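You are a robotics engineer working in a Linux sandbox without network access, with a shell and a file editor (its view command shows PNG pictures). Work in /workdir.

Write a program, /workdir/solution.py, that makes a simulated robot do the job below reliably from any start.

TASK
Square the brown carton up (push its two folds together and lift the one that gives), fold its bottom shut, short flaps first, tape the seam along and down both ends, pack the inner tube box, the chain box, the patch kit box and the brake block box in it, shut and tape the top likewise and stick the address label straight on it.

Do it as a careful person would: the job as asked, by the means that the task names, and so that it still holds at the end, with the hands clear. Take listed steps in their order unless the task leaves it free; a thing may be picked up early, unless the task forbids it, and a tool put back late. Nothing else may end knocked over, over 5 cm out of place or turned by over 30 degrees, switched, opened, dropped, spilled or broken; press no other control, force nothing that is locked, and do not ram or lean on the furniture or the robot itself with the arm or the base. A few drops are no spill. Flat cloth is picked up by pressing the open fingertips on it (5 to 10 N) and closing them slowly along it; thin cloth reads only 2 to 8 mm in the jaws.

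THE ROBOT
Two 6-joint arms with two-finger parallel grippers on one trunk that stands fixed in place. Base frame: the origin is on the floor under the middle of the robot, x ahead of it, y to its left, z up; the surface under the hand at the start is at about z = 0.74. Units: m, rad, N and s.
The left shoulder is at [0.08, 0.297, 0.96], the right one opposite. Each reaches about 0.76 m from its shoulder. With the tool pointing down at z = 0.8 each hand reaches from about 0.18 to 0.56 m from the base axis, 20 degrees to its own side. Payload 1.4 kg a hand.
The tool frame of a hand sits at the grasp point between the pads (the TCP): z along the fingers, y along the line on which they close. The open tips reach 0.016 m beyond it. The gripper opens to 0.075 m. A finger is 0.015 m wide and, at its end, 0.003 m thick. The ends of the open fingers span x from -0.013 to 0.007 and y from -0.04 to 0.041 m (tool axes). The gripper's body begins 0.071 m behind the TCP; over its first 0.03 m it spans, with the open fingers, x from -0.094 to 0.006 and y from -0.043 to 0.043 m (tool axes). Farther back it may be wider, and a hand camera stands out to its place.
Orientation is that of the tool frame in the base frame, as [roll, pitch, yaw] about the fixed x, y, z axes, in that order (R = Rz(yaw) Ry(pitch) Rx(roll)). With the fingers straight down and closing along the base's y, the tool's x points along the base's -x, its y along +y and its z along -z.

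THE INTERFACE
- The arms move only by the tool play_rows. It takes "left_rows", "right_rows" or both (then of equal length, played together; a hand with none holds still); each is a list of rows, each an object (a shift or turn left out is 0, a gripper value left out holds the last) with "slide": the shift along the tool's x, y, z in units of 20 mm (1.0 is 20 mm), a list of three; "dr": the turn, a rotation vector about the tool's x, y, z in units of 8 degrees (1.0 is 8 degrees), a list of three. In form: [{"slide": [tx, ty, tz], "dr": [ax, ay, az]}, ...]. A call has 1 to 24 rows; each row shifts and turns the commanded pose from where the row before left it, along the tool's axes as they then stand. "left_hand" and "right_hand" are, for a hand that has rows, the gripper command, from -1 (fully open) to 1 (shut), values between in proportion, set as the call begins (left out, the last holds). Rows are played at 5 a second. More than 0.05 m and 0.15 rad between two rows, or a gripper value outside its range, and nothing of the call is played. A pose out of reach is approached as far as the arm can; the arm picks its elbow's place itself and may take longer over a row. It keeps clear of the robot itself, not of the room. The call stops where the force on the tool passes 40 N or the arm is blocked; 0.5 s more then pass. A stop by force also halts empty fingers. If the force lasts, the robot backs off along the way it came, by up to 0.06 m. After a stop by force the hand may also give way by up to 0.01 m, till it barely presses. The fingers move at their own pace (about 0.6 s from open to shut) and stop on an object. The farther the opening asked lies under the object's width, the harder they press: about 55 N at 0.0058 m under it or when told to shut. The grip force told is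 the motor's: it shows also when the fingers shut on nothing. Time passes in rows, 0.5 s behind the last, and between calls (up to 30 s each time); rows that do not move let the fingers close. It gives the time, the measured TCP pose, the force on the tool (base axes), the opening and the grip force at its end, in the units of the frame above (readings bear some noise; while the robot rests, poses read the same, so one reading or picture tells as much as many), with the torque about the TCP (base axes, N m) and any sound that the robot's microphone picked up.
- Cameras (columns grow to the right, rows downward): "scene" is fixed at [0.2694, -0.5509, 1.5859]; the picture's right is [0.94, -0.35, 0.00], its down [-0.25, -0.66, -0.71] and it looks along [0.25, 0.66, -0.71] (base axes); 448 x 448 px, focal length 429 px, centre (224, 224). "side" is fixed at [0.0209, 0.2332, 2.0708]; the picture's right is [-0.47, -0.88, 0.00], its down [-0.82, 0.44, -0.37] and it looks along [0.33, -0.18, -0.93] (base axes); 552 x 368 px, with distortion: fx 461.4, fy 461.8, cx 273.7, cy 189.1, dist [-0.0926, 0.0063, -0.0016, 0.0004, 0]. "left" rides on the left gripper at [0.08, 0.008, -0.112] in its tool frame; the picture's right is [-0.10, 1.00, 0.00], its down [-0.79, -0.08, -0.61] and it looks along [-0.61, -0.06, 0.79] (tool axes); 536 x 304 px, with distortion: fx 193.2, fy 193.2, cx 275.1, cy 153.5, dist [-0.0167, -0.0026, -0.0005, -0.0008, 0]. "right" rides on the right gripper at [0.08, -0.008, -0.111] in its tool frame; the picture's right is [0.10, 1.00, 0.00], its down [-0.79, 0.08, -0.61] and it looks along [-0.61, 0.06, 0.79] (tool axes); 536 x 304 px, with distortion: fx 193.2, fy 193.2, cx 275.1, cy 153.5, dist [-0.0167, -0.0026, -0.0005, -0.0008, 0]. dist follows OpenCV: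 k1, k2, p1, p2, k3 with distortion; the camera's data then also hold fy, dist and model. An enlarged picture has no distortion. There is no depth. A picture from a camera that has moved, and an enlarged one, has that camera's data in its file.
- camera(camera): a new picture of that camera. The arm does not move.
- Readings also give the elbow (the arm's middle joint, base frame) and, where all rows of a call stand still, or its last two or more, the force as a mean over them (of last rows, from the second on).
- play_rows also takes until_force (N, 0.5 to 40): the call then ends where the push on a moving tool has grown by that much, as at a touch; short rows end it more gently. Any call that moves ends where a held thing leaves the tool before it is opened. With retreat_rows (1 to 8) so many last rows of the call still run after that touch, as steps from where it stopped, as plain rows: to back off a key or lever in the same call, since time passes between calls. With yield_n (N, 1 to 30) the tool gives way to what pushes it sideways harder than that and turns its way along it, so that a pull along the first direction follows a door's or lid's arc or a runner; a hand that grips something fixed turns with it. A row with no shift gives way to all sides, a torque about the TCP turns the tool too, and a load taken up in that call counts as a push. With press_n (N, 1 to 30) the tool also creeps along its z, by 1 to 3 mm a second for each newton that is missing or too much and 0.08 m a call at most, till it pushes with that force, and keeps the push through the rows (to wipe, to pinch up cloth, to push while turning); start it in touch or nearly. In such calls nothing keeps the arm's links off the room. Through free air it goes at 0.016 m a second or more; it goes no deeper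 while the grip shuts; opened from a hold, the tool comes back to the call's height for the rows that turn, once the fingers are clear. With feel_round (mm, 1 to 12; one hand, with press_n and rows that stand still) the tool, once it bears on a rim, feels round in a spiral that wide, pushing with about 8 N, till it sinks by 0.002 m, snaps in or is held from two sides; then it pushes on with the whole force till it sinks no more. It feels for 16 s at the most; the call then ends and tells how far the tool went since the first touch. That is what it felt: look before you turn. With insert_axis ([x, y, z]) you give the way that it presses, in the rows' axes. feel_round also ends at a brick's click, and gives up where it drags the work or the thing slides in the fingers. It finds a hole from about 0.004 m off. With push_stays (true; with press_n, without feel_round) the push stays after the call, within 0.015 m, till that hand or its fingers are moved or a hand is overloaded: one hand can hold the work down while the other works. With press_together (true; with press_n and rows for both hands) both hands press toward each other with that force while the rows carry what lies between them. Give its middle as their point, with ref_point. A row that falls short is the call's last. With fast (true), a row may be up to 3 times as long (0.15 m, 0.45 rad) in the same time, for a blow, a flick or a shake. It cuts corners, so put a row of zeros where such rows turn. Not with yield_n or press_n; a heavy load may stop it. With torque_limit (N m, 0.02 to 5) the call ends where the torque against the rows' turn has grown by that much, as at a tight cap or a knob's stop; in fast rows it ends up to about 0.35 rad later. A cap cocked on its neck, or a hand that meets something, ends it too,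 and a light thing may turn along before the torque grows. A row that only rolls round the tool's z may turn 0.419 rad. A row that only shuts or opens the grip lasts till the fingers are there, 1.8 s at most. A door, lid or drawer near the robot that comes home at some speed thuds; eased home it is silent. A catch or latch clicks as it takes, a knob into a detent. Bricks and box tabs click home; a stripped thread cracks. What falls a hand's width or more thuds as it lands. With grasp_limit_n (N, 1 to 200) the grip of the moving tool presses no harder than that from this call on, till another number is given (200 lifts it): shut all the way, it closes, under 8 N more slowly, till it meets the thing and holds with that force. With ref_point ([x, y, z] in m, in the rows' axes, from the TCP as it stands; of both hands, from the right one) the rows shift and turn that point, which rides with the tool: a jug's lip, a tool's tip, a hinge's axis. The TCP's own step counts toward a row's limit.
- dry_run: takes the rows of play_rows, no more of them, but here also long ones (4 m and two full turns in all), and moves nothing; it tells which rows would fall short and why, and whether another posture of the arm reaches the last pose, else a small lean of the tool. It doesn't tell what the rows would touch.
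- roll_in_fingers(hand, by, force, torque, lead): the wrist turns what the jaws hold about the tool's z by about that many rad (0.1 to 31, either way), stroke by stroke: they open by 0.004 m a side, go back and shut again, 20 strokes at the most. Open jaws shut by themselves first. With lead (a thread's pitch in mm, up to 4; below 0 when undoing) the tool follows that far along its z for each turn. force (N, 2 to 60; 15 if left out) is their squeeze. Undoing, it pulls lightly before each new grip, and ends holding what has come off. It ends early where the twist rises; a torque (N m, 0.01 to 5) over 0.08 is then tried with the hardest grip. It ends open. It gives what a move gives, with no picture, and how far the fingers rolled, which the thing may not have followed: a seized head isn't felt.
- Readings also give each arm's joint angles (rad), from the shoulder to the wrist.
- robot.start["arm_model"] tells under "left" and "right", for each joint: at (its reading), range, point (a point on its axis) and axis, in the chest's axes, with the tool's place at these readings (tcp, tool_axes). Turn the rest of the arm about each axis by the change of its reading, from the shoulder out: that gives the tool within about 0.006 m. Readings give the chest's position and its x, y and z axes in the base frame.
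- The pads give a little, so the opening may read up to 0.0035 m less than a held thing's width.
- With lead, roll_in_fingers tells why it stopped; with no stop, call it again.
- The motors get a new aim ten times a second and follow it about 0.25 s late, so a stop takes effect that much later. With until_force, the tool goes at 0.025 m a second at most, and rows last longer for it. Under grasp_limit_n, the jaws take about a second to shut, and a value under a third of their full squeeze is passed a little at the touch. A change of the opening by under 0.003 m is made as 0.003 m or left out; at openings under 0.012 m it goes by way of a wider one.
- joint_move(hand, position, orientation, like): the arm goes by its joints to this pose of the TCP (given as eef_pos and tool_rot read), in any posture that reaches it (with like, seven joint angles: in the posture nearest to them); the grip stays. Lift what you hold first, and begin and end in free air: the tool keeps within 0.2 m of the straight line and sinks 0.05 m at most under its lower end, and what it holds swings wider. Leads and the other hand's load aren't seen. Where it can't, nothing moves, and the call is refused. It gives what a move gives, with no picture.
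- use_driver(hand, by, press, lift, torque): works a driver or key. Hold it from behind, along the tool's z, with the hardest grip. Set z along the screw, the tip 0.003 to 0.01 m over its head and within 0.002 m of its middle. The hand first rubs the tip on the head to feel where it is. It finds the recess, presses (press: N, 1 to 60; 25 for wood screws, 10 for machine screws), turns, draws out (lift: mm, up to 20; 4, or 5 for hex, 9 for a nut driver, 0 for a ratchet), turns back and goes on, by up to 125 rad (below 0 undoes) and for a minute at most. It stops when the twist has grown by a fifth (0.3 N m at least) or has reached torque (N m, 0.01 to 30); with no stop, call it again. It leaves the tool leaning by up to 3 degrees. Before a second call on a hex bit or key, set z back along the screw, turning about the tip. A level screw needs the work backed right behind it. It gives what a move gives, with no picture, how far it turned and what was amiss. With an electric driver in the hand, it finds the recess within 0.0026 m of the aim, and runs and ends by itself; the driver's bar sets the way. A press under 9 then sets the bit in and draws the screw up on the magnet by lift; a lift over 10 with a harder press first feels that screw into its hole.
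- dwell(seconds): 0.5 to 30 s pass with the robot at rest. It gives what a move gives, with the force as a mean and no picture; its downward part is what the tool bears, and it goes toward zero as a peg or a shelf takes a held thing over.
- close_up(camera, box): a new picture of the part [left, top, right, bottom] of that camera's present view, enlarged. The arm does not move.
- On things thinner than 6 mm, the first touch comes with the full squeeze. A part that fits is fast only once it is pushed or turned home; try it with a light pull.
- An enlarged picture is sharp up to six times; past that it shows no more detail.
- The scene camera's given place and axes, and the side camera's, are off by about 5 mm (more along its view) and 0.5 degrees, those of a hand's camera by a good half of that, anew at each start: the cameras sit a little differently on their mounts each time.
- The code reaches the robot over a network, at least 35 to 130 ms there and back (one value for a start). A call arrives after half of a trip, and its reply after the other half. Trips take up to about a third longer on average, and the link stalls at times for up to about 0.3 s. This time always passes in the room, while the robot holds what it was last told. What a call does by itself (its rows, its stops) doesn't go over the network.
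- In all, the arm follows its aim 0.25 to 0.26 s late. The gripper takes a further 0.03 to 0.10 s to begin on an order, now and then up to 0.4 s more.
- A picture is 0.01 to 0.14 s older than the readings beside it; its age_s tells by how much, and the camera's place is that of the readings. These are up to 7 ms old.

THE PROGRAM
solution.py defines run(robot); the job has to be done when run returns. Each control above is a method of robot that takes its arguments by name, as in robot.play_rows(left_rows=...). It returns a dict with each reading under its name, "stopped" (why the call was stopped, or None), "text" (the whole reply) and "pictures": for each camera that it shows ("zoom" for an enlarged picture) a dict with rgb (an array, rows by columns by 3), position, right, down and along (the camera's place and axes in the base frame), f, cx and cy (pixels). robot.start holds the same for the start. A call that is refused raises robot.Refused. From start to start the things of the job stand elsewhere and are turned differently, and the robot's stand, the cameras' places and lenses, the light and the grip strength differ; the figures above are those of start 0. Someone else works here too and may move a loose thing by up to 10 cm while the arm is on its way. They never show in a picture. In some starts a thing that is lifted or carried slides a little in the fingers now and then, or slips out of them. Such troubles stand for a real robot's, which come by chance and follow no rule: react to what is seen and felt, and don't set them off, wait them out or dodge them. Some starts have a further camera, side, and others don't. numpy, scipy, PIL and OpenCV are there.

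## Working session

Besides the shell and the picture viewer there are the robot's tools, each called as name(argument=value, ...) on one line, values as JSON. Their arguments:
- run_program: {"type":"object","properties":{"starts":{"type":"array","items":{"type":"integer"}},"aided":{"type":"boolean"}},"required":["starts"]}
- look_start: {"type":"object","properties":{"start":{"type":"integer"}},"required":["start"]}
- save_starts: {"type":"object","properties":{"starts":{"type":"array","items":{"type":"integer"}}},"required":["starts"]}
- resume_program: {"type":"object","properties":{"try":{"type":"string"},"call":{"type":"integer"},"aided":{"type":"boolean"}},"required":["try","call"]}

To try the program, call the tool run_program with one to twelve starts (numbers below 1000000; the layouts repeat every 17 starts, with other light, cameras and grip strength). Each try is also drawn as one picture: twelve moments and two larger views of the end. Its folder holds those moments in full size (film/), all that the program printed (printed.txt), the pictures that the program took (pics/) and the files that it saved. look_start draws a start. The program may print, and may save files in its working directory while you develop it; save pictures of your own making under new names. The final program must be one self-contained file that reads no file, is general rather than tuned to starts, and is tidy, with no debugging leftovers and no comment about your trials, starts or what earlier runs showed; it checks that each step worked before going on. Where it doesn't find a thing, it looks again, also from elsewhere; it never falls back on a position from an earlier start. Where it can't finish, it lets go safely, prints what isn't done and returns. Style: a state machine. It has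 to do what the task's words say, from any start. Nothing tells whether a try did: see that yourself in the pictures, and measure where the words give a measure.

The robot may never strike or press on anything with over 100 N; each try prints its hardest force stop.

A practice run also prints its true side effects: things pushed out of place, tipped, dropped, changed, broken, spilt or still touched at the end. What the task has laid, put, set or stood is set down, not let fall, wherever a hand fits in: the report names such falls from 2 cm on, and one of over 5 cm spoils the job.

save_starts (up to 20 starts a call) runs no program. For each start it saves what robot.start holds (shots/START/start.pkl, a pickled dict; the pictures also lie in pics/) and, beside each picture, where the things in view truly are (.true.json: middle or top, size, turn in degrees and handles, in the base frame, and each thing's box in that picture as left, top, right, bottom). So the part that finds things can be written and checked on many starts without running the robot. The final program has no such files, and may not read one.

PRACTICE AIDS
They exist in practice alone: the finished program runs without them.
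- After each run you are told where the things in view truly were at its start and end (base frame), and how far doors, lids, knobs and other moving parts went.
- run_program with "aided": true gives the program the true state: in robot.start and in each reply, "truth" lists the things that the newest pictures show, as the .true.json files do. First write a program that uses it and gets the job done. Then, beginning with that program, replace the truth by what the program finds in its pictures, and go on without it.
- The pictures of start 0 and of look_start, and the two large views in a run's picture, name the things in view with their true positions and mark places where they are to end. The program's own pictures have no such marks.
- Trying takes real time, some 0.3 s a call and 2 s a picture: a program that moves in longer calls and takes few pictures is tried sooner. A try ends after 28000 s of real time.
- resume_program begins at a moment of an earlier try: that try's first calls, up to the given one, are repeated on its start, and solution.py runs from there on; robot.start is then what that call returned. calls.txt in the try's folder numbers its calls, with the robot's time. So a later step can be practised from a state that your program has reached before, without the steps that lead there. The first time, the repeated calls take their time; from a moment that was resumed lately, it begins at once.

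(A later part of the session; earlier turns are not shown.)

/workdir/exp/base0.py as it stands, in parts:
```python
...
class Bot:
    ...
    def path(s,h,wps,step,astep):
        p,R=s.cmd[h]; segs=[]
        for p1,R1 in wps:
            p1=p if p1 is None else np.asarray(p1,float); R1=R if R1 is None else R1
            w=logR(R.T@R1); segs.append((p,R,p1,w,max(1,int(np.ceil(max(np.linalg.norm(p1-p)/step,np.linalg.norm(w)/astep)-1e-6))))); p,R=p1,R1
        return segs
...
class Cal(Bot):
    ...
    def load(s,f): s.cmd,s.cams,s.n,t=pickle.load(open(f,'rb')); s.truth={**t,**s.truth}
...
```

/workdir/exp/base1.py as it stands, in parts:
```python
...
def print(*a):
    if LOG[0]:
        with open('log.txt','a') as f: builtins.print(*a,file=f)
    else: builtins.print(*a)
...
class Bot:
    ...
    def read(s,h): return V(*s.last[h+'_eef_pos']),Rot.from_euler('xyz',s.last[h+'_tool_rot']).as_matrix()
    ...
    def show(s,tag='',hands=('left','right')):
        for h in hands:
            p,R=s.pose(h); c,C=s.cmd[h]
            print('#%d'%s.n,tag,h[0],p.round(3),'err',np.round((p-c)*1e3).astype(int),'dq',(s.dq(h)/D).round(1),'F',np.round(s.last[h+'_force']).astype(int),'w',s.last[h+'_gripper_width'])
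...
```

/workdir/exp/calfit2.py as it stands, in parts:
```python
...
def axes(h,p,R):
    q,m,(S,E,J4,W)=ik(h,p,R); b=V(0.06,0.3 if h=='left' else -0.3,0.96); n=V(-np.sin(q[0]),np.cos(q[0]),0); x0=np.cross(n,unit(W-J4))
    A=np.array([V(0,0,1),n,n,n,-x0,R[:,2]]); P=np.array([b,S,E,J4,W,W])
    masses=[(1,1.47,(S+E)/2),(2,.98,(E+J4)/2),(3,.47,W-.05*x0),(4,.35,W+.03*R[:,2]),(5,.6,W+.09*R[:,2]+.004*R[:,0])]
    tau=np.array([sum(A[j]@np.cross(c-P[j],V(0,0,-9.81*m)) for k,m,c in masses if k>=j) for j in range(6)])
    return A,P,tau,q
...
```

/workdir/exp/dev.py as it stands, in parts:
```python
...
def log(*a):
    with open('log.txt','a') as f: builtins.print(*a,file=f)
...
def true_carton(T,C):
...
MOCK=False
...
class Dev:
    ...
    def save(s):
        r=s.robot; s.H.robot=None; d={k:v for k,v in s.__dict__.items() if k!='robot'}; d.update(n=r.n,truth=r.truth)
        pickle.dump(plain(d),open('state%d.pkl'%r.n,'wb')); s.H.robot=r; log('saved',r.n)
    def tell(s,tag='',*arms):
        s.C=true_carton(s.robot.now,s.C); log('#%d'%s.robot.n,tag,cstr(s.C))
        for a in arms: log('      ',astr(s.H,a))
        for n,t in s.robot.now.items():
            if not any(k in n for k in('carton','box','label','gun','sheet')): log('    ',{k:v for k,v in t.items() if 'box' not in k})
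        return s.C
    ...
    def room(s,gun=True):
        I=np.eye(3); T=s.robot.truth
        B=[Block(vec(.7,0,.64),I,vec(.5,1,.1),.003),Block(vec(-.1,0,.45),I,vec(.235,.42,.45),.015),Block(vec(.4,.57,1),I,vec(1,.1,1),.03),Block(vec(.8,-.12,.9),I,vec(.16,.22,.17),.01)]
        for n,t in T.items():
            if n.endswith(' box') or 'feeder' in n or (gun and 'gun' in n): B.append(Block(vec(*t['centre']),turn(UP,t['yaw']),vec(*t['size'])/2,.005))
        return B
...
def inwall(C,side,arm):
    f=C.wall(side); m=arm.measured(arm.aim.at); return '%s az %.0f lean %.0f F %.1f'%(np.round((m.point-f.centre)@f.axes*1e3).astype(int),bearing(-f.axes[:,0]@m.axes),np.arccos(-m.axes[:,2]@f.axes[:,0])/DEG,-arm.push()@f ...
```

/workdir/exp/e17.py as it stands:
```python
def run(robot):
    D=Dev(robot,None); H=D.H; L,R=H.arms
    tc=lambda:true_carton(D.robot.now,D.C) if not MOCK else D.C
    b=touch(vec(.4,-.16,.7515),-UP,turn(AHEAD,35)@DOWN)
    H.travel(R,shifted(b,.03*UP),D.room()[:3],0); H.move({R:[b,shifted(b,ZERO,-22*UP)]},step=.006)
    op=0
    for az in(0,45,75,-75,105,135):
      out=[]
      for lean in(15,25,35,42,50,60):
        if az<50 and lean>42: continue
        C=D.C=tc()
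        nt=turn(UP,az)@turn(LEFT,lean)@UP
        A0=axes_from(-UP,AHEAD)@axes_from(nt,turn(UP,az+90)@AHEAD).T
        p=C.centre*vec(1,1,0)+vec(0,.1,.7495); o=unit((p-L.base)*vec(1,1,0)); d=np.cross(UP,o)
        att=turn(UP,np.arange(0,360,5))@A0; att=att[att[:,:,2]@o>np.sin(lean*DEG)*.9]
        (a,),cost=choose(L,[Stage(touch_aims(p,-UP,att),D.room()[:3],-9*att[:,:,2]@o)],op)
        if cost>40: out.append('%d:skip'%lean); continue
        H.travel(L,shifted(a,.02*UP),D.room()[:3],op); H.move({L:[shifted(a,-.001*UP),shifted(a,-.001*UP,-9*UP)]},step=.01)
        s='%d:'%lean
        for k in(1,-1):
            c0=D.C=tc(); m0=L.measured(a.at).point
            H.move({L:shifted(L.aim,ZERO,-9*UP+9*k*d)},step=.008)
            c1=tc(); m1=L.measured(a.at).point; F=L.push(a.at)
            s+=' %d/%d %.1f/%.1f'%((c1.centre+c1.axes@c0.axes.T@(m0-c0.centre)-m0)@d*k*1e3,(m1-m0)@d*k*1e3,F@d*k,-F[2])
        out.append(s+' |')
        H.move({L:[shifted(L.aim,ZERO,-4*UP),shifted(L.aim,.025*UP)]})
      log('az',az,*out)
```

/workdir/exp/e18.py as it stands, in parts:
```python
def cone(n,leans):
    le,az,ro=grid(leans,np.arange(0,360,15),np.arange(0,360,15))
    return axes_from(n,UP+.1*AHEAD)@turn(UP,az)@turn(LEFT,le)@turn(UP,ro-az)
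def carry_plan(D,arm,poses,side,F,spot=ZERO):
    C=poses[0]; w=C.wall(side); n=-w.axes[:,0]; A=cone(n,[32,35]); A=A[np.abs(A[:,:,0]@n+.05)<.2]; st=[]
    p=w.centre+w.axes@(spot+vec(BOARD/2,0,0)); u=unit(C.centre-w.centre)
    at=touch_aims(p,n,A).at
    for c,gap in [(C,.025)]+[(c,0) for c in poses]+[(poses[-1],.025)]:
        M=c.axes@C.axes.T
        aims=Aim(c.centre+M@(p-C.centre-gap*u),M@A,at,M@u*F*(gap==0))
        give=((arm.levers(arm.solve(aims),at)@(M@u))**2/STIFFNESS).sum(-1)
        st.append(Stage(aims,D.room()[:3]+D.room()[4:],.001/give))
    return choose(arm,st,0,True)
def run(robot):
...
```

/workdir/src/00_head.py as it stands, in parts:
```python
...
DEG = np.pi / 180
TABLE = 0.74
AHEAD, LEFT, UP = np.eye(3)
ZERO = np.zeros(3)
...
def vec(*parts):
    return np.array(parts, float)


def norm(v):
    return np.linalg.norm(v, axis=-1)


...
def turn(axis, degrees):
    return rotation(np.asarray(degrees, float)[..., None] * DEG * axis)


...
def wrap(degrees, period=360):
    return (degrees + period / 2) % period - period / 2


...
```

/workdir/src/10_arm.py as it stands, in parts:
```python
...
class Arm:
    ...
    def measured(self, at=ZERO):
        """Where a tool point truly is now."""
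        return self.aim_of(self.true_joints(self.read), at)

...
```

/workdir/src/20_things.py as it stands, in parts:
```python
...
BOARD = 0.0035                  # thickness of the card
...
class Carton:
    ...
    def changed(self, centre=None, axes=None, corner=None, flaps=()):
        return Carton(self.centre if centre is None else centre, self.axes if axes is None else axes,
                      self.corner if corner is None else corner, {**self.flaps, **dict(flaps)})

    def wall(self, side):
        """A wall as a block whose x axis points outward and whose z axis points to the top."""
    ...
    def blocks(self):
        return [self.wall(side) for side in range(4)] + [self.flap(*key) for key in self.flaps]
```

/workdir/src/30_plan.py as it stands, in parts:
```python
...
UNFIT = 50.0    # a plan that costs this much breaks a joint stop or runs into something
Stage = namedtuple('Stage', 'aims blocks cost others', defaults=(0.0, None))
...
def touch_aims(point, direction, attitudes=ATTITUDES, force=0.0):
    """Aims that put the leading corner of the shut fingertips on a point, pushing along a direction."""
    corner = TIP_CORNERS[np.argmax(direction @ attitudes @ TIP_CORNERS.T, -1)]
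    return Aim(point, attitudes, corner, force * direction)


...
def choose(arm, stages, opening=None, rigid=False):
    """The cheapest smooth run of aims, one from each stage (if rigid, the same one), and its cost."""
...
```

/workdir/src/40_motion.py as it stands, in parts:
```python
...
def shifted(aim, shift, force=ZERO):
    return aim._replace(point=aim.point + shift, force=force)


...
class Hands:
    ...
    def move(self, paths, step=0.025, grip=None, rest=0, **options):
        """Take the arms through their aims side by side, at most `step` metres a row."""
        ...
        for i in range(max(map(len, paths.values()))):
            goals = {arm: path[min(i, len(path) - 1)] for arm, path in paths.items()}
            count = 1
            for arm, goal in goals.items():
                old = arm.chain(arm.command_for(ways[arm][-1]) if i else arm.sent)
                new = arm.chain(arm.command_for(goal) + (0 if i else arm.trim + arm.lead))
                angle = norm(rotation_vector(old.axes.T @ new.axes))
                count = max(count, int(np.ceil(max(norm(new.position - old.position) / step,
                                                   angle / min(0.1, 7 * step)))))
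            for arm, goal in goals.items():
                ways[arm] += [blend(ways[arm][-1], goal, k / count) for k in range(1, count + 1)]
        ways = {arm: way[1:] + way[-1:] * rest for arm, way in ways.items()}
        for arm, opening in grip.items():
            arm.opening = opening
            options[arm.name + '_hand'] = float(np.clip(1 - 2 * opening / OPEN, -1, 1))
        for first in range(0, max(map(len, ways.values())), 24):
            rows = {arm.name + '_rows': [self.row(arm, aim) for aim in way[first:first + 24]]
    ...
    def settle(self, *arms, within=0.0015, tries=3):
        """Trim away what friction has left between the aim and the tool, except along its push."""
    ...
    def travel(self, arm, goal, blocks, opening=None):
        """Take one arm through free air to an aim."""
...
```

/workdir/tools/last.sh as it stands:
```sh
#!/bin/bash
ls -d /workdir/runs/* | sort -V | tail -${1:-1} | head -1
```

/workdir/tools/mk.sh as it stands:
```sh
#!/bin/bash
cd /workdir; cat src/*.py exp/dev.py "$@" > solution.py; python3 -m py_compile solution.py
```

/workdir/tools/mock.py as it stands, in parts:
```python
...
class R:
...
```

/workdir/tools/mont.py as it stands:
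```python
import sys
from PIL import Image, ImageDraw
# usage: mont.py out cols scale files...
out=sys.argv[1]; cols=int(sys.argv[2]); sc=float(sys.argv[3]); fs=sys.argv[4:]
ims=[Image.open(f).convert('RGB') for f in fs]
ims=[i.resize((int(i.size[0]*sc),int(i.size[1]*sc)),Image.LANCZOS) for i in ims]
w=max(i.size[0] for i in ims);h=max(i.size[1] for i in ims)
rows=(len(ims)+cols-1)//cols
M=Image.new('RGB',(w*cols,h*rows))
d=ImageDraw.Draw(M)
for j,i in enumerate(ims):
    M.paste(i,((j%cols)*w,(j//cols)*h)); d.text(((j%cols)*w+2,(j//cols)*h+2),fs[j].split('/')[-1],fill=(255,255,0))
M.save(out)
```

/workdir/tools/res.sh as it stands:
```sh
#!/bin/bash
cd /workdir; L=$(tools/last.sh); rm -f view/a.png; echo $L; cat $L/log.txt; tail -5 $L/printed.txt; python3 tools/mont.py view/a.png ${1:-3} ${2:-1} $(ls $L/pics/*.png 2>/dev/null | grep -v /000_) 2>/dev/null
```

```bash
cd /workdir; tools/res.sh
```

```text
/workdir/runs/052_start14
az 0 15: 0/5 8.9/10.1 0/11 9.7/9.9 | 25: 0/4 9.0/10.9 0/11 9.5/10.3 | 35: 0/4 9.3/11.3 0/11 9.2/10.4 | 42: 0/4 9.2/11.6 0/11 9.3/10.6 |
   #42 refused row 1 steps farther than a row can; nothing moved
    H.move({L:[shifted(L.aim,ZERO,-4*UP),shifted(L.aim,.025*UP)]})
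    ~~~~~~^^^^^^^^^^^^^^^^^^^^^^^^^^^^^^^^^^^^^^^^^^^^^^^^^^^^^^^^
  File "solution.py", line 489, in move
    raise Trouble(f'a move was cut short: {fault}')
<run_path>.Trouble: a move was cut short: row 1 steps farther than a row can; nothing moved
```

```bash
cd /workdir; sed -i 's/min(0.1, 7 \* step)/min(0.085, 7 * step)/' src/40_motion.py; sed -i 's/for az in(0,45,75,-75,105,135)/for az in(75,-75,45,-45,120,-120)/; s/for lean in(15,25,35,42,50,60)/for lean in(20,30,38,50,60)/' exp/e17.py; tools/mk.sh exp/e17.py; python3 tools/mock.py 14 | tail -1
```

```text
mock ok: 112 calls 830 rows ~244 s, cpu 1.2
```

run_program(starts=[14], aided=true)

```text
start 14: the program ran to its end; ended at 241 s after 112 calls; force stops 0; side effects: spares carton back is still touched; picture: runs/053_start14/film.png
truly, at the start (base frame, m): brown carton middle [0.4, -0.04, 0.742], turned -90.0 degrees; inner tube box middle [0.32, 0.155, 0.761], turned 2.0 degrees; brown carton inside top [0.355, -0.04, 0.823], turned -90.0 degrees; chain box middle [0.298, 0.248, 0.755], turned 59.0 degrees; patch kit box middle [0.45, 0.15, 0.752], turned -93.0 degrees; brake block box middle [0.423, 0.265, 0.755], turned -76.0 degrees; address label middle [0.575, 0.19, 0.815], turned -90.0 degrees; brown carton left bottom flap middle [0.313, -0.01, 0.748], turned to 0.0 degrees (shut 90.0, open 0.0); brown carton front bottom flap middle [0.309, -0.04, 0.742], turned to 0.0 degrees (shut 90.0, open 0.0); brown carton back bottom flap middle [0.309, -0.2, 0.751], turned to 0.0 degrees (shut 90.0, open 0.0); brown carton left wall middle [0.4, -0.01, 0.748], turned to 2.0 degrees (shut 90.0, open 0.0); brown carton right bottom flap middle [0.312, -0.23, 0.745],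 turned to -0.0 degrees (shut 90.0, open 0.0); brown carton back wall middle [0.4, -0.2, 0.751], turned to 178.0 degrees (shut 90.0, open 0.0); brown carton right wall middle [0.4, -0.23, 0.745], turned to 2.0 degrees (shut 90.0, open 0.0); brown carton left top flap middle [0.487, -0.01, 0.748], turned to 0.0 degrees (shut 90.0, open 0.0); brown carton front top flap middle [0.491, -0.04, 0.742], turned to 0.0 degrees (shut 90.0, open 0.0)
truly, at the end (base frame, m): brown carton middle [0.403, -0.037, 0.746], turned -91.0 degrees; inner tube box middle [0.32, 0.155, 0.761], turned 2.0 degrees; brown carton inside top [0.359, -0.04, 0.827], turned -91.0 degrees; chain box middle [0.298, 0.248, 0.755], turned 59.0 degrees; patch kit box middle [0.45, 0.15, 0.752], turned -93.0 degrees; brake block box middle [0.423, 0.265, 0.755], turned -76.0 degrees; address label middle [0.575, 0.19, 0.815], turned -90.0 degrees; brown carton back wall middle [0.402, -0.197, 0.749], turned to 178.0 degrees (shut 90.0, open 0.0); brown carton left wall middle [0.404, -0.007, 0.753], turned to 2.0 degrees (shut 90.0, open 0.0); brown carton right wall middle [0.401, -0.228, 0.742], turned to 2.0 degrees (shut 90.0, open 0.0); brown carton back top flap middle [0.493, -0.199, 0.749], turned to 0.0 degrees (shut 90.0, open 0.0); brown carton left top flap middle [0.491, -0.009, 0.753], turned to 0.0 degrees (shut 90.0, open 0.0); brown carton left bottom flap middle [0.316, -0.006, 0.753], turned to 0.0 degrees (shut 90.0, open 0.0); brown carton back bottom flap middle [0.31, -0.196, 0.749], turned to 0.0 degrees (shut 90.0, open 0.0); brown carton right top flap middle [0.489, -0.228, 0.742], turned to 0.0 degrees (shut 90.0, open 0.0); brown carton front top flap middle [0.495,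 -0.038, 0.746], turned to 0.0 degrees (shut 90.0, open 0.0)
truly, parts that move: brown carton left bottom flap turns from 90 (shut) to 0 (open) degrees: 0 at the start, 0 to 0 on the way, 0 at the end; brown carton front bottom flap turns from 90 (shut) to 0 (open) degrees: 0 at the start, 0 to 0 on the way, 0 at the end; brown carton back bottom flap turns from 90 (shut) to 0 (open) degrees: 0 at the start, 0 to 0 on the way, 0 at the end; brown carton left wall turns from 90 (shut) to 0 (open) degrees: 2 at the start, 2 to 2 on the way, 2 at the end; brown carton right bottom flap turns from 90 (shut) to 0 (open) degrees: -0 at the start, -0 to -0 on the way, 0 at the end; brown carton back wall turns from 90 (shut) to 0 (open) degrees: 178 at the start, 178 to 178 on the way, 178 at the end; brown carton right wall turns from 90 (shut) to 0 (open) degrees: 2 at the start, 2 to 2 on the way, 2 at the end; brown carton left top flap turns from 90 (shut) to 0 (open) degrees: 0 at the start, 0 to 0 on the way, 0 at the end
```

```bash
cd /workdir; tools/res.sh
```

```text
/workdir/runs/053_start14
az 75 20: 0/7 8.6/12.3 0/12 8.7/8.9 | 30: 0/4 9.3/10.8 0/12 7.5/6.5 | 38: 0/5 9.1/10.5 0/17 5.9/5.7 | 50: 0/32 3.3/7.3 0/63 0.2/4.8 | 60: 0/24 4.8/8.3 0/47 2.3/6.2 |
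az -75 20: 0/6 9.8/10.3 0/11 8.7/10.3 | 30: 0/16 6.1/6.2 0/19 9.3/11.1 | 38: 0/16 6.2/7.3 0/20 8.8/12.0 |
az 45 20: 0/5 9.3/10.8 0/12 8.7/9.0 | 30: 0/5 9.4/11.6 0/12 8.0/7.8 | 38: 0/6 9.4/11.9 0/11 7.8/7.5 |
az -45 20: 0/6 9.0/8.8 0/10 9.9/8.8 | 30: 0/6 9.1/8.8 0/9 10.0/8.7 | 38: 0/9 7.6/6.1 0/14 10.0/6.4 |
az 120 20: 0/5 9.2/11.6 0/12 7.6/6.7 | 30: 0/5 9.6/9.2 0/19 4.8/5.1 | 38: 0/7 9.6/7.2 0/22 3.8/3.4 | 50: 0/27 4.1/7.4 0/51 1.2/4.8 | 60:skip
az -120 20: 0/15 6.2/6.8 0/14 10.5/10.3 | 30: 0/19 4.3/4.9 0/20 9.7/10.8 | 38: 0/18 3.4/2.7 0/20 8.7/12.3 |
```

```bash
cd /workdir; python3 tools/mont.py view/a.png 2 1.2 runs/051_start14/pics/*zoom.png; head -15 runs/051_start14/log.txt | tail -6; python3 - <<'E'
import pickle
d=pickle.load(open('/workdir/runs/041_start14/state93.pkl','rb')); print(d['last']['text'])
E
```

```text
       l [ 0.415 -0.008  0.823] err [ 2  1 -1] dq [-0.1  0.  -0.2 -0.5  0.5 -0.7] F [ 1.3 -2.3 -1. ] w 0.0000
       r [ 0.404 -0.234  0.822] err [-3  1 -1] dq [ 0.   0.3 -0.1 -1.1 -0.7  0.8] F [1.7 1.1 0.3] w 0.0000
#82 squeeze [ 0.411 -0.122  0.824] yaw 87/0 z [ 1.   -0.05  0.  ] th 85 
       l [ 0.418 -0.012  0.83 ] err [ 4 -3  6] dq [-0.7 -0.4 -0.1 -3.5 -4.5 -2.2] F [-1.8 -6.3  2.4] w 0.0000
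       r [ 0.401 -0.231  0.822] err [-5  4 -1] dq [0.4 0.1 0.2 2.6 4.5 1.4] F [-2.8  5.1  0.4] w 0.0000
#85 carry 0 [ 0.405 -0.113  0.826] yaw 86/-6 z [ 1.   -0.07 -0.  ] th 56 
time_s: 172.1
left_eef_pos: [0.3032, 0.0587, 0.9011]
left_tool_rot: [-2.649, -0.829, -2.279]
left_force: [4.5, -1.5, -2.2]
left_wrist_torque: [0.02, -0.04, 0.05]
left_gripper_width: 0.0
left_finger_force: 40.6
left_joint angles: [0.304, 0.251, 0.0, 2.339, 0.26, 0.67, 1.527]
left_elbow: [0.142, 0.274, 1.216]
right_eef_pos: [0.4526, -0.1998, 0.9118]
right_tool_rot: [2.402, 0.087, -2.89]
right_force: [-8.4, 2.8, -0.4]
right_wrist_torque: [0.06, -0.05, -0.01]
right_gripper_width: 0.0
right_finger_force: 33.2
right_joint angles: [0.0, 0.817, 0.0, 1.112, 1.356, 0.838, -0.34]
right_elbow: [0.272, -0.3, 1.141]
left joints allow a turn about the tool's z of: [3.84, -0.524]
right joints allow a turn about the tool's z of: [2.443, -1.745]
chest position: [0.0001, 0.0001, 0.9599]
chest axes: [[1.0, 0.0, 0.0], [0.0, 1.0, 0.0], [0.0, 0.0, 1.0]]
```

View /workdir/view/a.png

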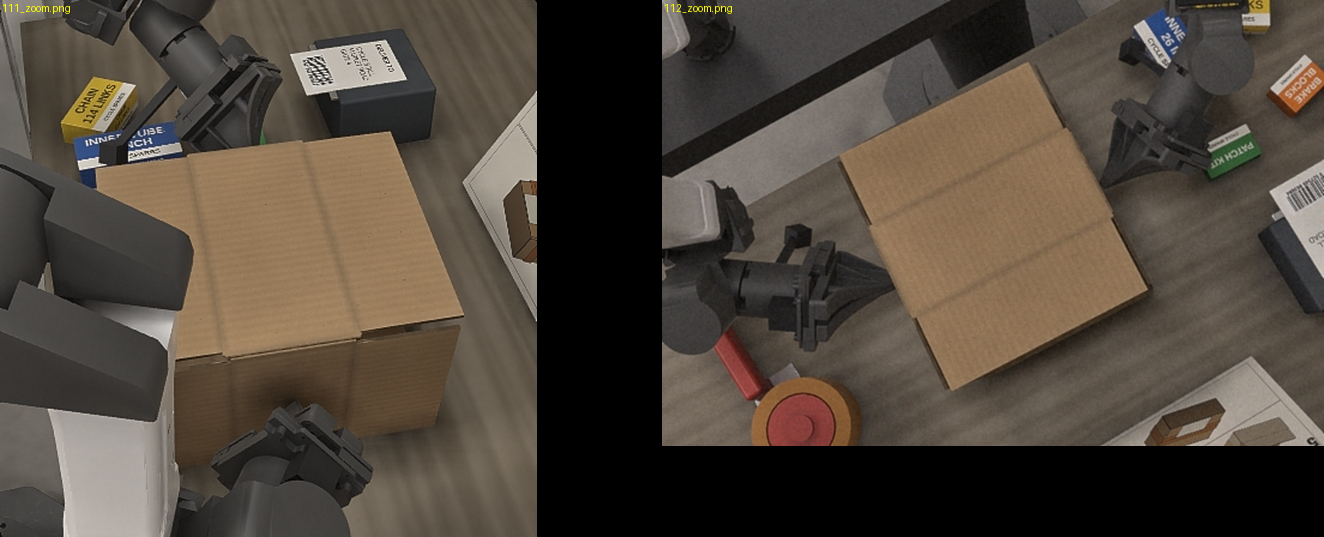

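```bash
cd /workdir; python3 - <<'E'
s=open('/workdir/exp/e18.py').read()
s=s[:s.index('def run')]
s=s.replace("F,spot=ZERO):","F,spot=ZERO,op=0):").replace("at=touch_aims(p,n,A).at","at=touch_aims(p,n,A).at; at=at+np.sign(at)*vec(0,op/2,0)").replace("choose(arm,st,0,True)","choose(arm,st,op,True)")
s+='''def onwall(C,side,y,aim,gap=0):
    w=C.wall(side); return aim._replace(point=w.centre+w.axes@vec(BOARD/2+gap,y,0),force=ZERO)
def run(robot):
    D=Dev(robot,'/workdir/runs/016_start14/state76.pkl'); H=D.H; L,R=H.arms
    for trial in range(10):
        op=(.02,0)[trial%2]
        C=D.tell('--- trial %d op %g'%(trial,op)); poses=[C]
        for a in np.arange(0,91,15):
            h=.1312*np.sin(a*DEG)+.0835*np.cos(a*DEG)
            poses.append(C.changed(vec(C.centre[0],C.centre[1]+.05*a/90,TABLE+h+.012),turn(LEFT,a)@C.axes))
        P={}
        for a,s in((L,0),(R,2)): P[a],c=carry_plan(D,a,poses,s,9,op=op)
        B=D.room()[:3]+D.room()[4:]+C.blocks()
        for a in P: H.travel(a,P[a][0],B,op)
        H.settle(L,R)
        H.move({a:[P[a][1]._replace(force=ZERO),P[a][1]] for a in P},step=.005)
        for i in [2,3,4,5,6,7,8,7,6,5,4,3,2,1]:
            H.move({a:P[a][i] for a in P},step=.008); c=D.C=true_carton(D.robot.now,D.C)
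            bad=not MOCK and max(norm(a.measured(a.aim.at).point-c.wall(s).centre) for a,s in((L,0),(R,2)))>.02
            if bad or i in(8,1): D.tell('carry %d'%i); log('     ',inwall(c,0,L),inwall(c,2,R))
            if bad: break
        H.move({a:shifted(a.aim,.035*a.side*LEFT) for a in P},step=.008)
        C=D.tell('free')
        if C.corner<82:
            H.move({L:onwall(C,0,-.06,P[L][1],.015),R:onwall(C,2,-.055,P[R][1],.015)})
            f=C.wall(3).centre; path=[]
            for th in np.linspace(C.corner,112 if C.corner<70 else 100,6):
                c=C.changed(corner=th); path.append(onwall(c.changed(c.centre+f-c.wall(3).centre),2,-.055,P[R][1]))
            H.move({L:onwall(C,0,-.06,P[L][1],.008),R:path+path[::-1]+[R.aim]},step=.008)
'''
open('/workdir/exp/e19.py','w').write(s)
E
tools/mk.sh exp/e19.py;  python3 tools/mock.py runs/016_start14/state76.pkl | tail -1
```

```text
mock ok: 210 calls 905 rows ~328 s, cpu 3.8
```

resume_program(try="016_start14", call=76, aided=true)

```text
start 14: the program crashed; ended at 165 s after 9 calls; force stops 1, the hardest at 49 N; side effects: spares tube is still touched; picture: runs/054_start14/film.png
truly, at the start (base frame, m): brown carton middle [0.4, -0.04, 0.742], turned -90.0 degrees; inner tube box middle [0.32, 0.155, 0.761], turned 2.0 degrees; brown carton inside top [0.355, -0.04, 0.823], turned -90.0 degrees; chain box middle [0.298, 0.248, 0.755], turned 59.0 degrees; patch kit box middle [0.45, 0.15, 0.752], turned -93.0 degrees; brake block box middle [0.423, 0.265, 0.755], turned -76.0 degrees; address label middle [0.575, 0.19, 0.815], turned -90.0 degrees; brown carton left bottom flap middle [0.313, -0.01, 0.748], turned to 0.0 degrees (shut 90.0, open 0.0); brown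 carton front bottom flap middle [0.309, -0.04, 0.742], turned to 0.0 degrees (shut 90.0, open 0.0); brown carton back bottom flap middle [0.309, -0.2, 0.751], turned to 0.0 degrees (shut 90.0, open 0.0); brown carton left wall middle [0.4, -0.01, 0.748], turned to 2.0 degrees (shut 90.0, open 0.0); brown carton right bottom flap middle [0.312, -0.23, 0.745], turned to -0.0 degrees (shut 90.0, open 0.0); brown carton back wall middle [0.4, -0.2, 0.751], turned to 178.0 degrees (shut 90.0, open 0.0); brown carton right wall middle [0.4, -0.23, 0.745], turned to 2.0 degrees (shut 90.0, open 0.0); brown carton left top flap middle [0.487, -0.01, 0.748], turned to 0.0 degrees (shut 90.0, open 0.0); brown carton front top flap middle [0.491, -0.04, 0.742], turned to 0.0 degrees (shut 90.0, open 0.0)
truly, at the end (base frame, m): inner tube box middle [0.314, 0.147, 0.761], turned 2.0 degrees; chain box middle [0.298, 0.248, 0.755], turned 59.0 degrees; patch kit box middle [0.45, 0.15, 0.752], turned -93.0 degrees; brake block box middle [0.423, 0.265, 0.755], turned -76.0 degrees; address label middle [0.575, 0.19, 0.815], turned -90.0 degrees; brown carton left wall middle [0.408, 0.002, 0.817], turned to 65.2 degrees (shut 90.0, open 0.0); brown carton right wall middle [0.399, -0.221, 0.816], turned to 65.2 degrees (shut 90.0, open 0.0); brown carton left bottom flap middle [0.321, 0.006, 0.817], turned to 0.0 degrees (shut 90.0, open 0.0); brown carton left top flap middle [0.496, -0.002, 0.817], turned to 0.0 degrees (shut 90.0, open 0.0); brown carton right top flap middle [0.486, -0.225, 0.815], turned to -0.0 degrees (shut 90.0, open 0.0); brown carton right bottom flap middle [0.311, -0.217, 0.815], turned to 0.1 degrees (shut 90.0, open 0.0); brown carton back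 wall middle [0.402, -0.143, 0.891], turned to 114.8 degrees (shut 90.0, open 0.0); brown carton back top flap middle [0.493, -0.147, 0.891], turned to 0.0 degrees (shut 90.0, open 0.0); brown carton front top flap middle [0.496, -0.08, 0.742], turned to 0.8 degrees (shut 90.0, open 0.0); brown carton front bottom flap middle [0.314, -0.072, 0.742], turned to 0.2 degrees (shut 90.0, open 0.0); brown carton back bottom flap middle [0.311, -0.139, 0.891], turned to 0.0 degrees (shut 90.0, open 0.0)
truly, parts that move: brown carton left bottom flap turns from 90 (shut) to 0 (open) degrees: 0 at the start, 0 to 0 on the way, 0 at the end; brown carton front bottom flap turns from 90 (shut) to 0 (open) degrees: 0 at the start, 0 to 0.2 on the way, 0.2 at the end; brown carton back bottom flap turns from 90 (shut) to 0 (open) degrees: 0 at the start, 0 to 0 on the way, 0 at the end; brown carton left wall turns from 90 (shut) to 0 (open) degrees: 2 at the start, 2 to 85.8 on the way, 65.2 at the end; brown carton right bottom flap turns from 90 (shut) to 0 (open) degrees: -0 at the start, -0 to 0.1 on the way, 0.1 at the end; brown carton back wall turns from 90 (shut) to 0 (open) degrees: 178 at the start, 94.2 to 178 on the way, 114.8 at the end; brown carton right wall turns from 90 (shut) to 0 (open) degrees: 2 at the start, 2 to 85.8 on the way, 65.2 at the end; brown carton left top flap turns from 90 (shut) to 0 (open) degrees: 0 at the start, 0 to 0 on the way, 0 at the end
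Traceback (most recent call last):
  File "solution.py", line 676, in run
    H.move({L:onwall(C,0,-.06,P[L][1],.015),R:onwall(C,2,-.055,P[R][1],.015)})
    ~~~~~~^^^^^^^^^^^^^^^^^^^^^^^^^^^^^^^^^^^^^^^^^^^^^^^^^^^^^^^^^^^^^^^^^^^^
  File "solution.py", line 489, in move
    raise Trouble(f'a move was cut short: {fault}')
<run_path>.Trouble: a move was cut short: stopped in row 3 (left hand): the force on the tool passed its limit at 49 N (the readings are from after the stop); the commanded pose is now the measured one
```

```bash
cd /workdir; tools/res.sh 4 .7 | grep -v free | cut -c1-130
```

```text
/workdir/runs/054_start14
#76 --- trial 0 op 0.02 [ 0.41  -0.122  0.823] yaw 88/0 z [ 1.   -0.03 -0.  ] th 86 
#83 carry 2 [ 0.403 -0.114  0.827] yaw 87/-7 z [ 1.   -0.05 -0.  ] th 56 
      [ 1 40  1] az -24 lean 27 F -1.2 [ 3  1 -3] az 104 lean 45 F 2.0
   #85 stopped in row 3 (left hand): the force on the tool passed its limit at 49 N (the readings are from after the stop); the co
    H.move({L:onwall(C,0,-.06,P[L][1],.015),R:onwall(C,2,-.055,P[R][1],.015)})
    ~~~~~~^^^^^^^^^^^^^^^^^^^^^^^^^^^^^^^^^^^^^^^^^^^^^^^^^^^^^^^^^^^^^^^^^^^^
  File "solution.py", line 489, in move
    raise Trouble(f'a move was cut short: {fault}')
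<run_path>.Trouble: a move was cut short: stopped in row 3 (left hand): the force on the tool passed its limit at 49 N (the readin
```

```bash
cd /workdir; python3 - <<'E'
s=open('/workdir/exp/e19.py').read()
s=s[:s.index("        for i in [2,3")]
s=s.replace("range(10)","[1]")
s+='''        def show(t):
            c=D.tell(t); log('     ',inwall(c,0,L),inwall(c,2,R),H.reply['left_force'],H.reply['right_force']); return c
        show('squeezed'); D.P=[P[L],P[R]]; D.save()
        for f in(2,4,6,0):
            H.move({a:P[a][1]._replace(force=P[a][1].force-f*UP) for a in P},step=.004); show('down %g'%f)
        for z in range(2,14,2):
            H.move({a:shifted(P[a][1],z*.001*UP,P[a][1].force) for a in P},step=.001)
            if show('up %g'%z).corner<75: break
'''
open('/workdir/exp/e20.py','w').write(s)
E
tools/mk.sh exp/e20.py;  python3 tools/mock.py runs/016_start14/state76.pkl | tail -1
```

```text
mock ok: 16 calls 88 rows ~29 s, cpu 0.6
```

resume_program(try="016_start14", call=76, aided=true)

```text
start 14: the program ran to its end; ended at 168 s after 11 calls; force stops 0; side effects: spares carton right is still touched; spares carton left is still touched; picture: runs/055_start14/film.png
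truly, at the start (base frame, m): brown carton middle [0.4, -0.04, 0.742], turned -90.0 degrees; inner tube box middle [0.32, 0.155, 0.761], turned 2.0 degrees; brown carton inside top [0.355, -0.04, 0.823], turned -90.0 degrees; chain box middle [0.298, 0.248, 0.755], turned 59.0 degrees; patch kit box middle [0.45, 0.15, 0.752], turned -93.0 degrees; brake block box middle [0.423, 0.265, 0.755], turned -76.0 degrees; address label middle [0.575, 0.19, 0.815], turned -90.0 degrees; brown carton left bottom flap middle [0.313, -0.01, 0.748], turned to 0.0 degrees (shut 90.0, open 0.0); brown carton front bottom flap middle [0.309, -0.04, 0.742], turned to 0.0 degrees (shut 90.0, open 0.0); brown carton back bottom flap middle [0.309, -0.2, 0.751], turned to 0.0 degrees (shut 90.0, open 0.0); brown carton left wall middle [0.4, -0.01, 0.748], turned to 2.0 degrees (shut 90.0, open 0.0); brown carton right bottom flap middle [0.312, -0.23, 0.745], turned to -0.0 degrees (shut 90.0, open 0.0); brown carton back wall middle [0.4, -0.2, 0.751], turned to 178.0 degrees (shut 90.0, open 0.0); brown carton right wall middle [0.4, -0.23, 0.745], turned to 2.0 degrees (shut 90.0, open 0.0); brown carton left top flap middle [0.487, -0.01, 0.748], turned to 0.0 degrees (shut 90.0, open 0.0); brown carton front top flap middle [0.491, -0.04, 0.742], turned to 0.0 degrees (shut 90.0, open 0.0)
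truly, at the end (base frame, m): brown carton middle [0.406, -0.077, 0.756], turned -93.0 degrees; inner tube box middle [0.32, 0.155, 0.761], turned 2.0 degrees; brown carton inside top [0.363, -0.064, 0.837], turned -93.0 degrees; chain box middle [0.298, 0.248, 0.755], turned 59.0 degrees; patch kit box middle [0.45, 0.15, 0.752], turned -93.0 degrees; brake block box middle [0.423, 0.265, 0.755], turned -76.0 degrees; address label middle [0.575, 0.19, 0.815], turned -90.0 degrees; brown carton right wall middle [0.398, -0.228, 0.841], turned to 52.1 degrees (shut 90.0, open 0.0); brown carton left wall middle [0.41, -0.007, 0.814], turned to 52.1 degrees (shut 90.0, open 0.0); brown carton right bottom flap middle [0.311, -0.223, 0.841], turned to 0.1 degrees (shut 90.0, open 0.0); brown carton left bottom flap middle [0.323, -0.002, 0.814], turned to 0.0 degrees (shut 90.0, open 0.0); brown carton right top flap middle [0.485, -0.233, 0.841], turned to -0.0 degrees (shut 90.0, open 0.0); brown carton left top flap middle [0.498, -0.012, 0.814], turned to 0.0 degrees (shut 90.0, open 0.0); brown carton back wall middle [0.402, -0.157, 0.899], turned to 127.9 degrees (shut 90.0, open 0.0); brown carton back bottom flap middle [0.311, -0.152, 0.899], turned to 0.0 degrees (shut 90.0, open 0.0); brown carton back top flap middle [0.493, -0.162, 0.899], turned to 0.0 degrees (shut 90.0, open 0.0)
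truly, parts that move: brown carton left bottom flap turns from 90 (shut) to 0 (open) degrees: 0 at the start, 0 to 0 on the way, 0 at the end; brown carton front bottom flap turns from 90 (shut) to 0 (open) degrees: 0 at the start, 0 to 0.2 on the way, 0.2 at the end; brown carton back bottom flap turns from 90 (shut) to 0 (open) degrees: 0 at the start, 0 to 0 on the way, 0 at the end; brown carton left wall turns from 90 (shut) to 0 (open) degrees: 2 at the start, 2 to 85.8 on the way, 52.1 at the end; brown carton right bottom flap turns from 90 (shut) to 0 (open) degrees: -0 at the start, -0 to 0.1 on the way, 0.1 at the end; brown carton back wall turns from 90 (shut) to 0 (open) degrees: 178 at the start, 94.2 to 178 on the way, 127.9 at the end; brown carton right wall turns from 90 (shut) to 0 (open) degrees: 2 at the start, 2 to 85.8 on the way, 52.1 at the end; brown carton left top flap turns from 90 (shut) to 0 (open) degrees: 0 at the start, 0 to 0 on the way, 0 at the end
```

```bash
cd /workdir; tools/res.sh 4 .7 | grep -v free | cut -c1-130
```

```text
/workdir/runs/055_start14
#76 --- trial 1 op 0 [ 0.41  -0.122  0.823] yaw 88/0 z [ 1.   -0.03 -0.  ] th 86 
#82 squeezed [ 0.409 -0.121  0.823] yaw 88/-0 z [ 1.   -0.04  0.  ] th 82 
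      [-1  6  2] az -68 lean 33 F 6.9 [-1  1 -4] az 80 lean 35 F 5.8 [0.3, 10.1, -1.9] [-0.8, -8.4, 1.3]
saved 82
#83 down 2 [ 0.41  -0.121  0.821] yaw 87/-0 z [ 1.   -0.06 -0.  ] th 73 
      [-1  7 -3] az -52 lean 30 F 5.2 [ 0  2 -4] az 93 lean 39 F 5.6 [-0.7, 9.7, 4.8] [-2.9, -8.0, 2.3]
#84 down 4 [ 0.41  -0.121  0.821] yaw 87/-0 z [ 1.   -0.06  0.  ] th 73 
      [ -1  -3 -10] az -55 lean 30 F 6.2 [ 0  4 -5] az 93 lean 40 F 5.5 [-0.8, 8.1, 4.4] [2.1, -7.2, -3.5]
#85 down 6 [ 0.409 -0.121  0.821] yaw 86/-0 z [ 1.   -0.07 -0.  ] th 73 
      [ -1 -13 -16] az -58 lean 30 F 6.1 [ 1  8 -6] az 92 lean 39 F 4.5 [0.4, 4.3, 3.5] [1.1, -3.9, -1.8]
#86 down 0 [ 0.409 -0.119  0.827] yaw 87/-7 z [ 1.   -0.04  0.  ] th 55 
      [ 1 28 -1] az -23 lean 28 F -0.3 [ 3 11 -6] az 107 lean 45 F 2.1 [1.9, 3.9, -3.0] [-0.5, -2.6, -4.3]
#87 up 2 [ 0.404 -0.117  0.828] yaw 87/-8 z [ 1.   -0.06  0.  ] th 52 
      [ 1 34 -1] az -18 lean 28 F -0.1 [ 4 13 -6] az 108 lean 45 F 0.5 [3.2, -0.1, -4.9] [1.8, -2.4, -2.8]
```

```bash
cd /workdir; python3 - <<'E'
s=open('/workdir/exp/e19.py').read()
s=s[:s.index("def run")]
s+='''def run(robot):
    D=Dev(robot,'/workdir/runs/016_start14/state76.pkl'); H=D.H; L,R=H.arms; rng=np.random.default_rng(0)
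    tc=lambda:true_carton(D.robot.now,D.C) if not MOCK else D.C
    room=D.room()[:3]+D.room()[4:]; D.tell()
    for trial,(az,lean) in enumerate([(-70,33),(-70,33),(-70,33),(-100,33),(-130,33),(180,30),(-40,30),(0,25),(-90,15),(40,20),(80,25),(130,25),(-70,33)]):
        C=D.C=tc(); P={}
        for a,s,y in((L,0,-.006),(R,2,-.006)):
            w=C.wall(s); n=-w.axes[:,0]; A=cone(n,[lean]); nt=n@A; A=A[np.abs(wrap(np.arctan2(nt[:,1],nt[:,0])/DEG-az*a.side))<8]
            (P[a],),c=choose(a,[Stage(touch_aims(w.centre+w.axes@vec(BOARD/2,y,0),n,A,7),room)],0)
            if c>UNFIT: P=None; break
        if not P: log('skip',az,lean); continue
        for a in P: H.travel(a,shifted(P[a],.02*a.side*LEFT),room+C.blocks(),0)
        H.settle(L,R)
        H.move({a:[P[a]._replace(force=ZERO),P[a]] for a in P},step=.005)
        log('--',trial,az,lean,'th %.0f'%C.corner)
        for f in(0,4):
            H.move({a:P[a]._replace(force=P[a].force-f*UP) for a in P},step=.004); c=tc(); log('   th %.0f'%c.corner,inwall(c,0,L),inwall(c,2,R))
        H.move({a:shifted(a.measured(a.aim.at),.03*a.side*LEFT) for a in P},step=.008)
        C=D.C=tc()
        if C.corner<80:
            H.move({L:onwall(C,0,-.01,P[L],.015),R:onwall(C,2,-.065,P[R],.015)})
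            f=onwall(C,0,-.01,P[L]).point; path=[]
            for th in np.linspace(C.corner,112 if C.corner<70 else 100,6):
                c=C.changed(corner=th); path.append(onwall(c.changed(c.centre+C.wall(3).centre-c.wall(3).centre),2,-.065,P[R]))
            pl=[onwall(c.changed(c.centre+C.wall(3).centre-c.wall(3).centre),0,-.01,P[L]) for c in[C.changed(corner=th) for th in np.linspace(C.corner,112 if C.corner<70 else 100,6)]]
            H.move({L:pl+[shifted(pl[-1],.02*LEFT)],R:path+path[::-1]+[R.aim]},step=.008)
'''
open('/workdir/exp/e20.py','w').write(s)
E
tools/mk.sh exp/e20.py;  python3 tools/mock.py runs/016_start14/state76.pkl | grep "skip\|mock\|rror"
```

```text
skip 180 30
skip 0 25
skip -90 15
skip 40 20
skip 80 25
skip 130 25
mock ok: 63 calls 256 rows ~95 s, cpu 0.8
```

```bash
cd /workdir; sed -i 's/A=cone(n,\[lean\])/A=cone(n,[lean if a is L else 33])/; s/\/DEG-az\*a.side))<8/\/DEG-(az if a is L else 80)))<8/' exp/e20.py; tools/mk.sh exp/e20.py;  python3 tools/mock.py runs/016_start14/state76.pkl | grep "skip\|mock\|rror"
```

```text
skip 40 20
skip 80 25
mock ok: 102 calls 437 rows ~159 s, cpu 2.3
```

resume_program(try="016_start14", call=76, aided=true)

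```text
start 14: the program ran to its end; ended at 318 s after 105 calls; force stops 0; side effects: none; picture: runs/056_start14/film.png
truly, at the start (base frame, m): brown carton middle [0.4, -0.04, 0.742], turned -90.0 degrees; inner tube box middle [0.32, 0.155, 0.761], turned 2.0 degrees; brown carton inside top [0.355, -0.04, 0.823], turned -90.0 degrees; chain box middle [0.298, 0.248, 0.755], turned 59.0 degrees; patch kit box middle [0.45, 0.15, 0.752], turned -93.0 degrees; brake block box middle [0.423, 0.265, 0.755], turned -76.0 degrees; address label middle [0.575, 0.19, 0.815], turned -90.0 degrees; brown carton left bottom flap middle [0.313, -0.01, 0.748], turned to 0.0 degrees (shut 90.0, open 0.0); brown carton front bottom flap middle [0.309, -0.04, 0.742], turned to 0.0 degrees (shut 90.0, open 0.0); brown carton back bottom flap middle [0.309, -0.2, 0.751], turned to 0.0 degrees (shut 90.0, open 0.0); brown carton left wall middle [0.4, -0.01, 0.748], turned to 2.0 degrees (shut 90.0, open 0.0); brown carton right bottom flap middle [0.312, -0.23, 0.745], turned to -0.0 degrees (shut 90.0, open 0.0); brown carton back wall middle [0.4, -0.2, 0.751], turned to 178.0 degrees (shut 90.0, open 0.0); brown carton right wall middle [0.4, -0.23, 0.745], turned to 2.0 degrees (shut 90.0, open 0.0); brown carton left top flap middle [0.487, -0.01, 0.748], turned to 0.0 degrees (shut 90.0, open 0.0); brown carton front top flap middle [0.491, -0.04, 0.742], turned to 0.0 degrees (shut 90.0, open 0.0)
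truly, at the end (base frame, m): brown carton middle [0.391, -0.118, 0.742], turned -99.0 degrees; inner tube box middle [0.32, 0.155, 0.761], turned 2.0 degrees; chain box middle [0.298, 0.248, 0.755], turned 59.0 degrees; patch kit box middle [0.445, 0.173, 0.752], turned -94.0 degrees; brake block box middle [0.423, 0.265, 0.755], turned -76.0 degrees; address label middle [0.588, 0.193, 0.815], turned -80.0 degrees; brown carton right wall middle [0.373, -0.235, 0.823], turned to 85.8 degrees (shut 90.0, open 0.0); brown carton left wall middle [0.407, -0.014, 0.824], turned to 85.8 degrees (shut 90.0, open 0.0); brown carton right top flap middle [0.459, -0.248, 0.823], turned to -0.0 degrees (shut 90.0, open 0.0); brown carton left bottom flap middle [0.321, 0.0, 0.824], turned to 0.0 degrees (shut 90.0, open 0.0); brown carton left top flap middle [0.494, -0.027, 0.824], turned to 0.0 degrees (shut 90.0, open 0.0); brown carton right bottom flap middle [0.286, -0.221, 0.823], turned to 0.0 degrees (shut 90.0, open 0.0); brown carton back wall middle [0.389, -0.13, 0.905], turned to 94.2 degrees (shut 90.0, open 0.0); brown carton back top flap middle [0.479, -0.144, 0.905], turned to 0.0 degrees (shut 90.0, open 0.0); red tape gun middle [0.448, -0.433, 0.769], turned 5.0 degrees; brown carton back bottom flap middle [0.299, -0.116, 0.905], turned to 0.0 degrees (shut 90.0, open 0.0)
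truly, parts that move: brown carton left bottom flap turns from 90 (shut) to 0 (open) degrees: 0 at the start, 0 to 0 on the way, 0 at the end; brown carton front bottom flap turns from 90 (shut) to 0 (open) degrees: 0 at the start, 0 to 0.2 on the way, 0.2 at the end; brown carton back bottom flap turns from 90 (shut) to 0 (open) degrees: 0 at the start, 0 to 0 on the way, 0 at the end; brown carton left wall turns from 90 (shut) to 0 (open) degrees: 2 at the start, 2 to 108.2 on the way, 85.8 at the end; brown carton right bottom flap turns from 90 (shut) to 0 (open) degrees: -0 at the start, -0 to 0.1 on the way, 0 at the end; brown carton back wall turns from 90 (shut) to 0 (open) degrees: 178 at the start, 71.8 to 178 on the way, 94.2 at the end; brown carton right wall turns from 90 (shut) to 0 (open) degrees: 2 at the start, 2 to 108.2 on the way, 85.8 at the end; brown carton left top flap turns from 90 (shut) to 0 (open) degrees: 0 at the start, 0 to 0 on the way, 0 at the end
```

```bash
cd /workdir; tools/res.sh 4 .7 | grep -v free | cut -c1-130
```

```text
/workdir/runs/056_start14
#76  [ 0.41  -0.122  0.823] yaw 88/0 z [ 1.   -0.03 -0.  ] th 86 
-- 0 -70 33 th 86
   th 66 [1 2 1] az -72 lean 27 F 1.6 [ 0 42  0] az 78 lean 32 F 1.0
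   th 67 [  2 -11  -1] az -73 lean 22 F 0.7 [ 0 20  0] az 86 lean 44 F -0.1
-- 1 -70 33 th 86
   th 66 [1 2 2] az -73 lean 24 F 1.9 [ 0 35  2] az 79 lean 36 F 0.2
   th 67 [  1 -11   0] az -75 lean 21 F 0.2 [ 1 22  0] az 81 lean 46 F -0.4
-- 2 -70 33 th 86
   th 86 [ 0 -5  2] az -73 lean 35 F 5.7 [-1  1  1] az 77 lean 30 F 4.8
   th 88 [  1 -16   0] az -73 lean 37 F 2.3 [0 0 2] az 78 lean 31 F 2.7
-- 3 -100 33 th 86
   th 86 [-1 -4  3] az -102 lean 35 F 5.1 [-1  1  1] az 77 lean 29 F 4.3
   th 87 [  0 -12  -1] az -105 lean 35 F 1.4 [ 0  1 -2] az 77 lean 32 F 0.8
-- 4 -130 33 th 86
   th 86 [-2 -3  5] az -132 lean 34 F 5.2 [-1 -2  5] az 78 lean 30 F 3.3
   th 88 [  0 -10  -2] az -133 lean 35 F 1.9 [0 0 6] az 79 lean 31 F 1.6
-- 5 180 30 th 86
   th 98 [-2 -2  4] az -175 lean 41 F 4.9 [ -1 -15   6] az 79 lean 18 F 1.9
   th 98 [ 0 -9 -4] az -174 lean 42 F 1.6 [ 0 -1  9] az 79 lean 21 F 0.4
-- 6 -40 30 th 86
   th 85 [ 0 -5  3] az -41 lean 31 F 4.7 [-1  1  2] az 78 lean 31 F 3.7
   th 87 [  1 -19  -1] az -44 lean 34 F 1.4 [0 0 0] az 77 lean 33 F 1.4
-- 7 0 25 th 86
   th 82 [ 1 -5 -2] az -5 lean 26 F 4.1 [-1 15 -3] az 75 lean 29 F 2.1
   th 70 [  2 -16  -4] az 18 lean 23 F -0.0 [ 0 25  0] az 78 lean 42 F 0.3
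-- 8 -90 15 th 86
   th 85 [ 0 -5  3] az -93 lean 17 F 3.4 [-1  1 -6] az 72 lean 30 F 4.3
   th 88 [  2 -21   0] az -91 lean 21 F 1.3 [ 0  0 -6] az 74 lean 31 F -0.1
skip 40 20
skip 80 25
-- 11 130 25 th 86
   th 108 [ -2 -17   1] az 146 lean 40 F 3.7 [  0 -20   2] az 76 lean 12 F -0.8
   th 106 [ 0 -7  2] az 145 lean 45 F -0.1 [ 0 -5  7] az 65 lean 13 F 0.1
-- 12 -70 33 th 88
   th 86 [-1 -4  4] az -71 lean 33 F 6.0 [-1  2  4] az 79 lean 32 F 3.5
   th 88 [  1 -15   0] az -73 lean 34 F 2.7 [0 0 1] az 78 lean 34 F 0.1
```

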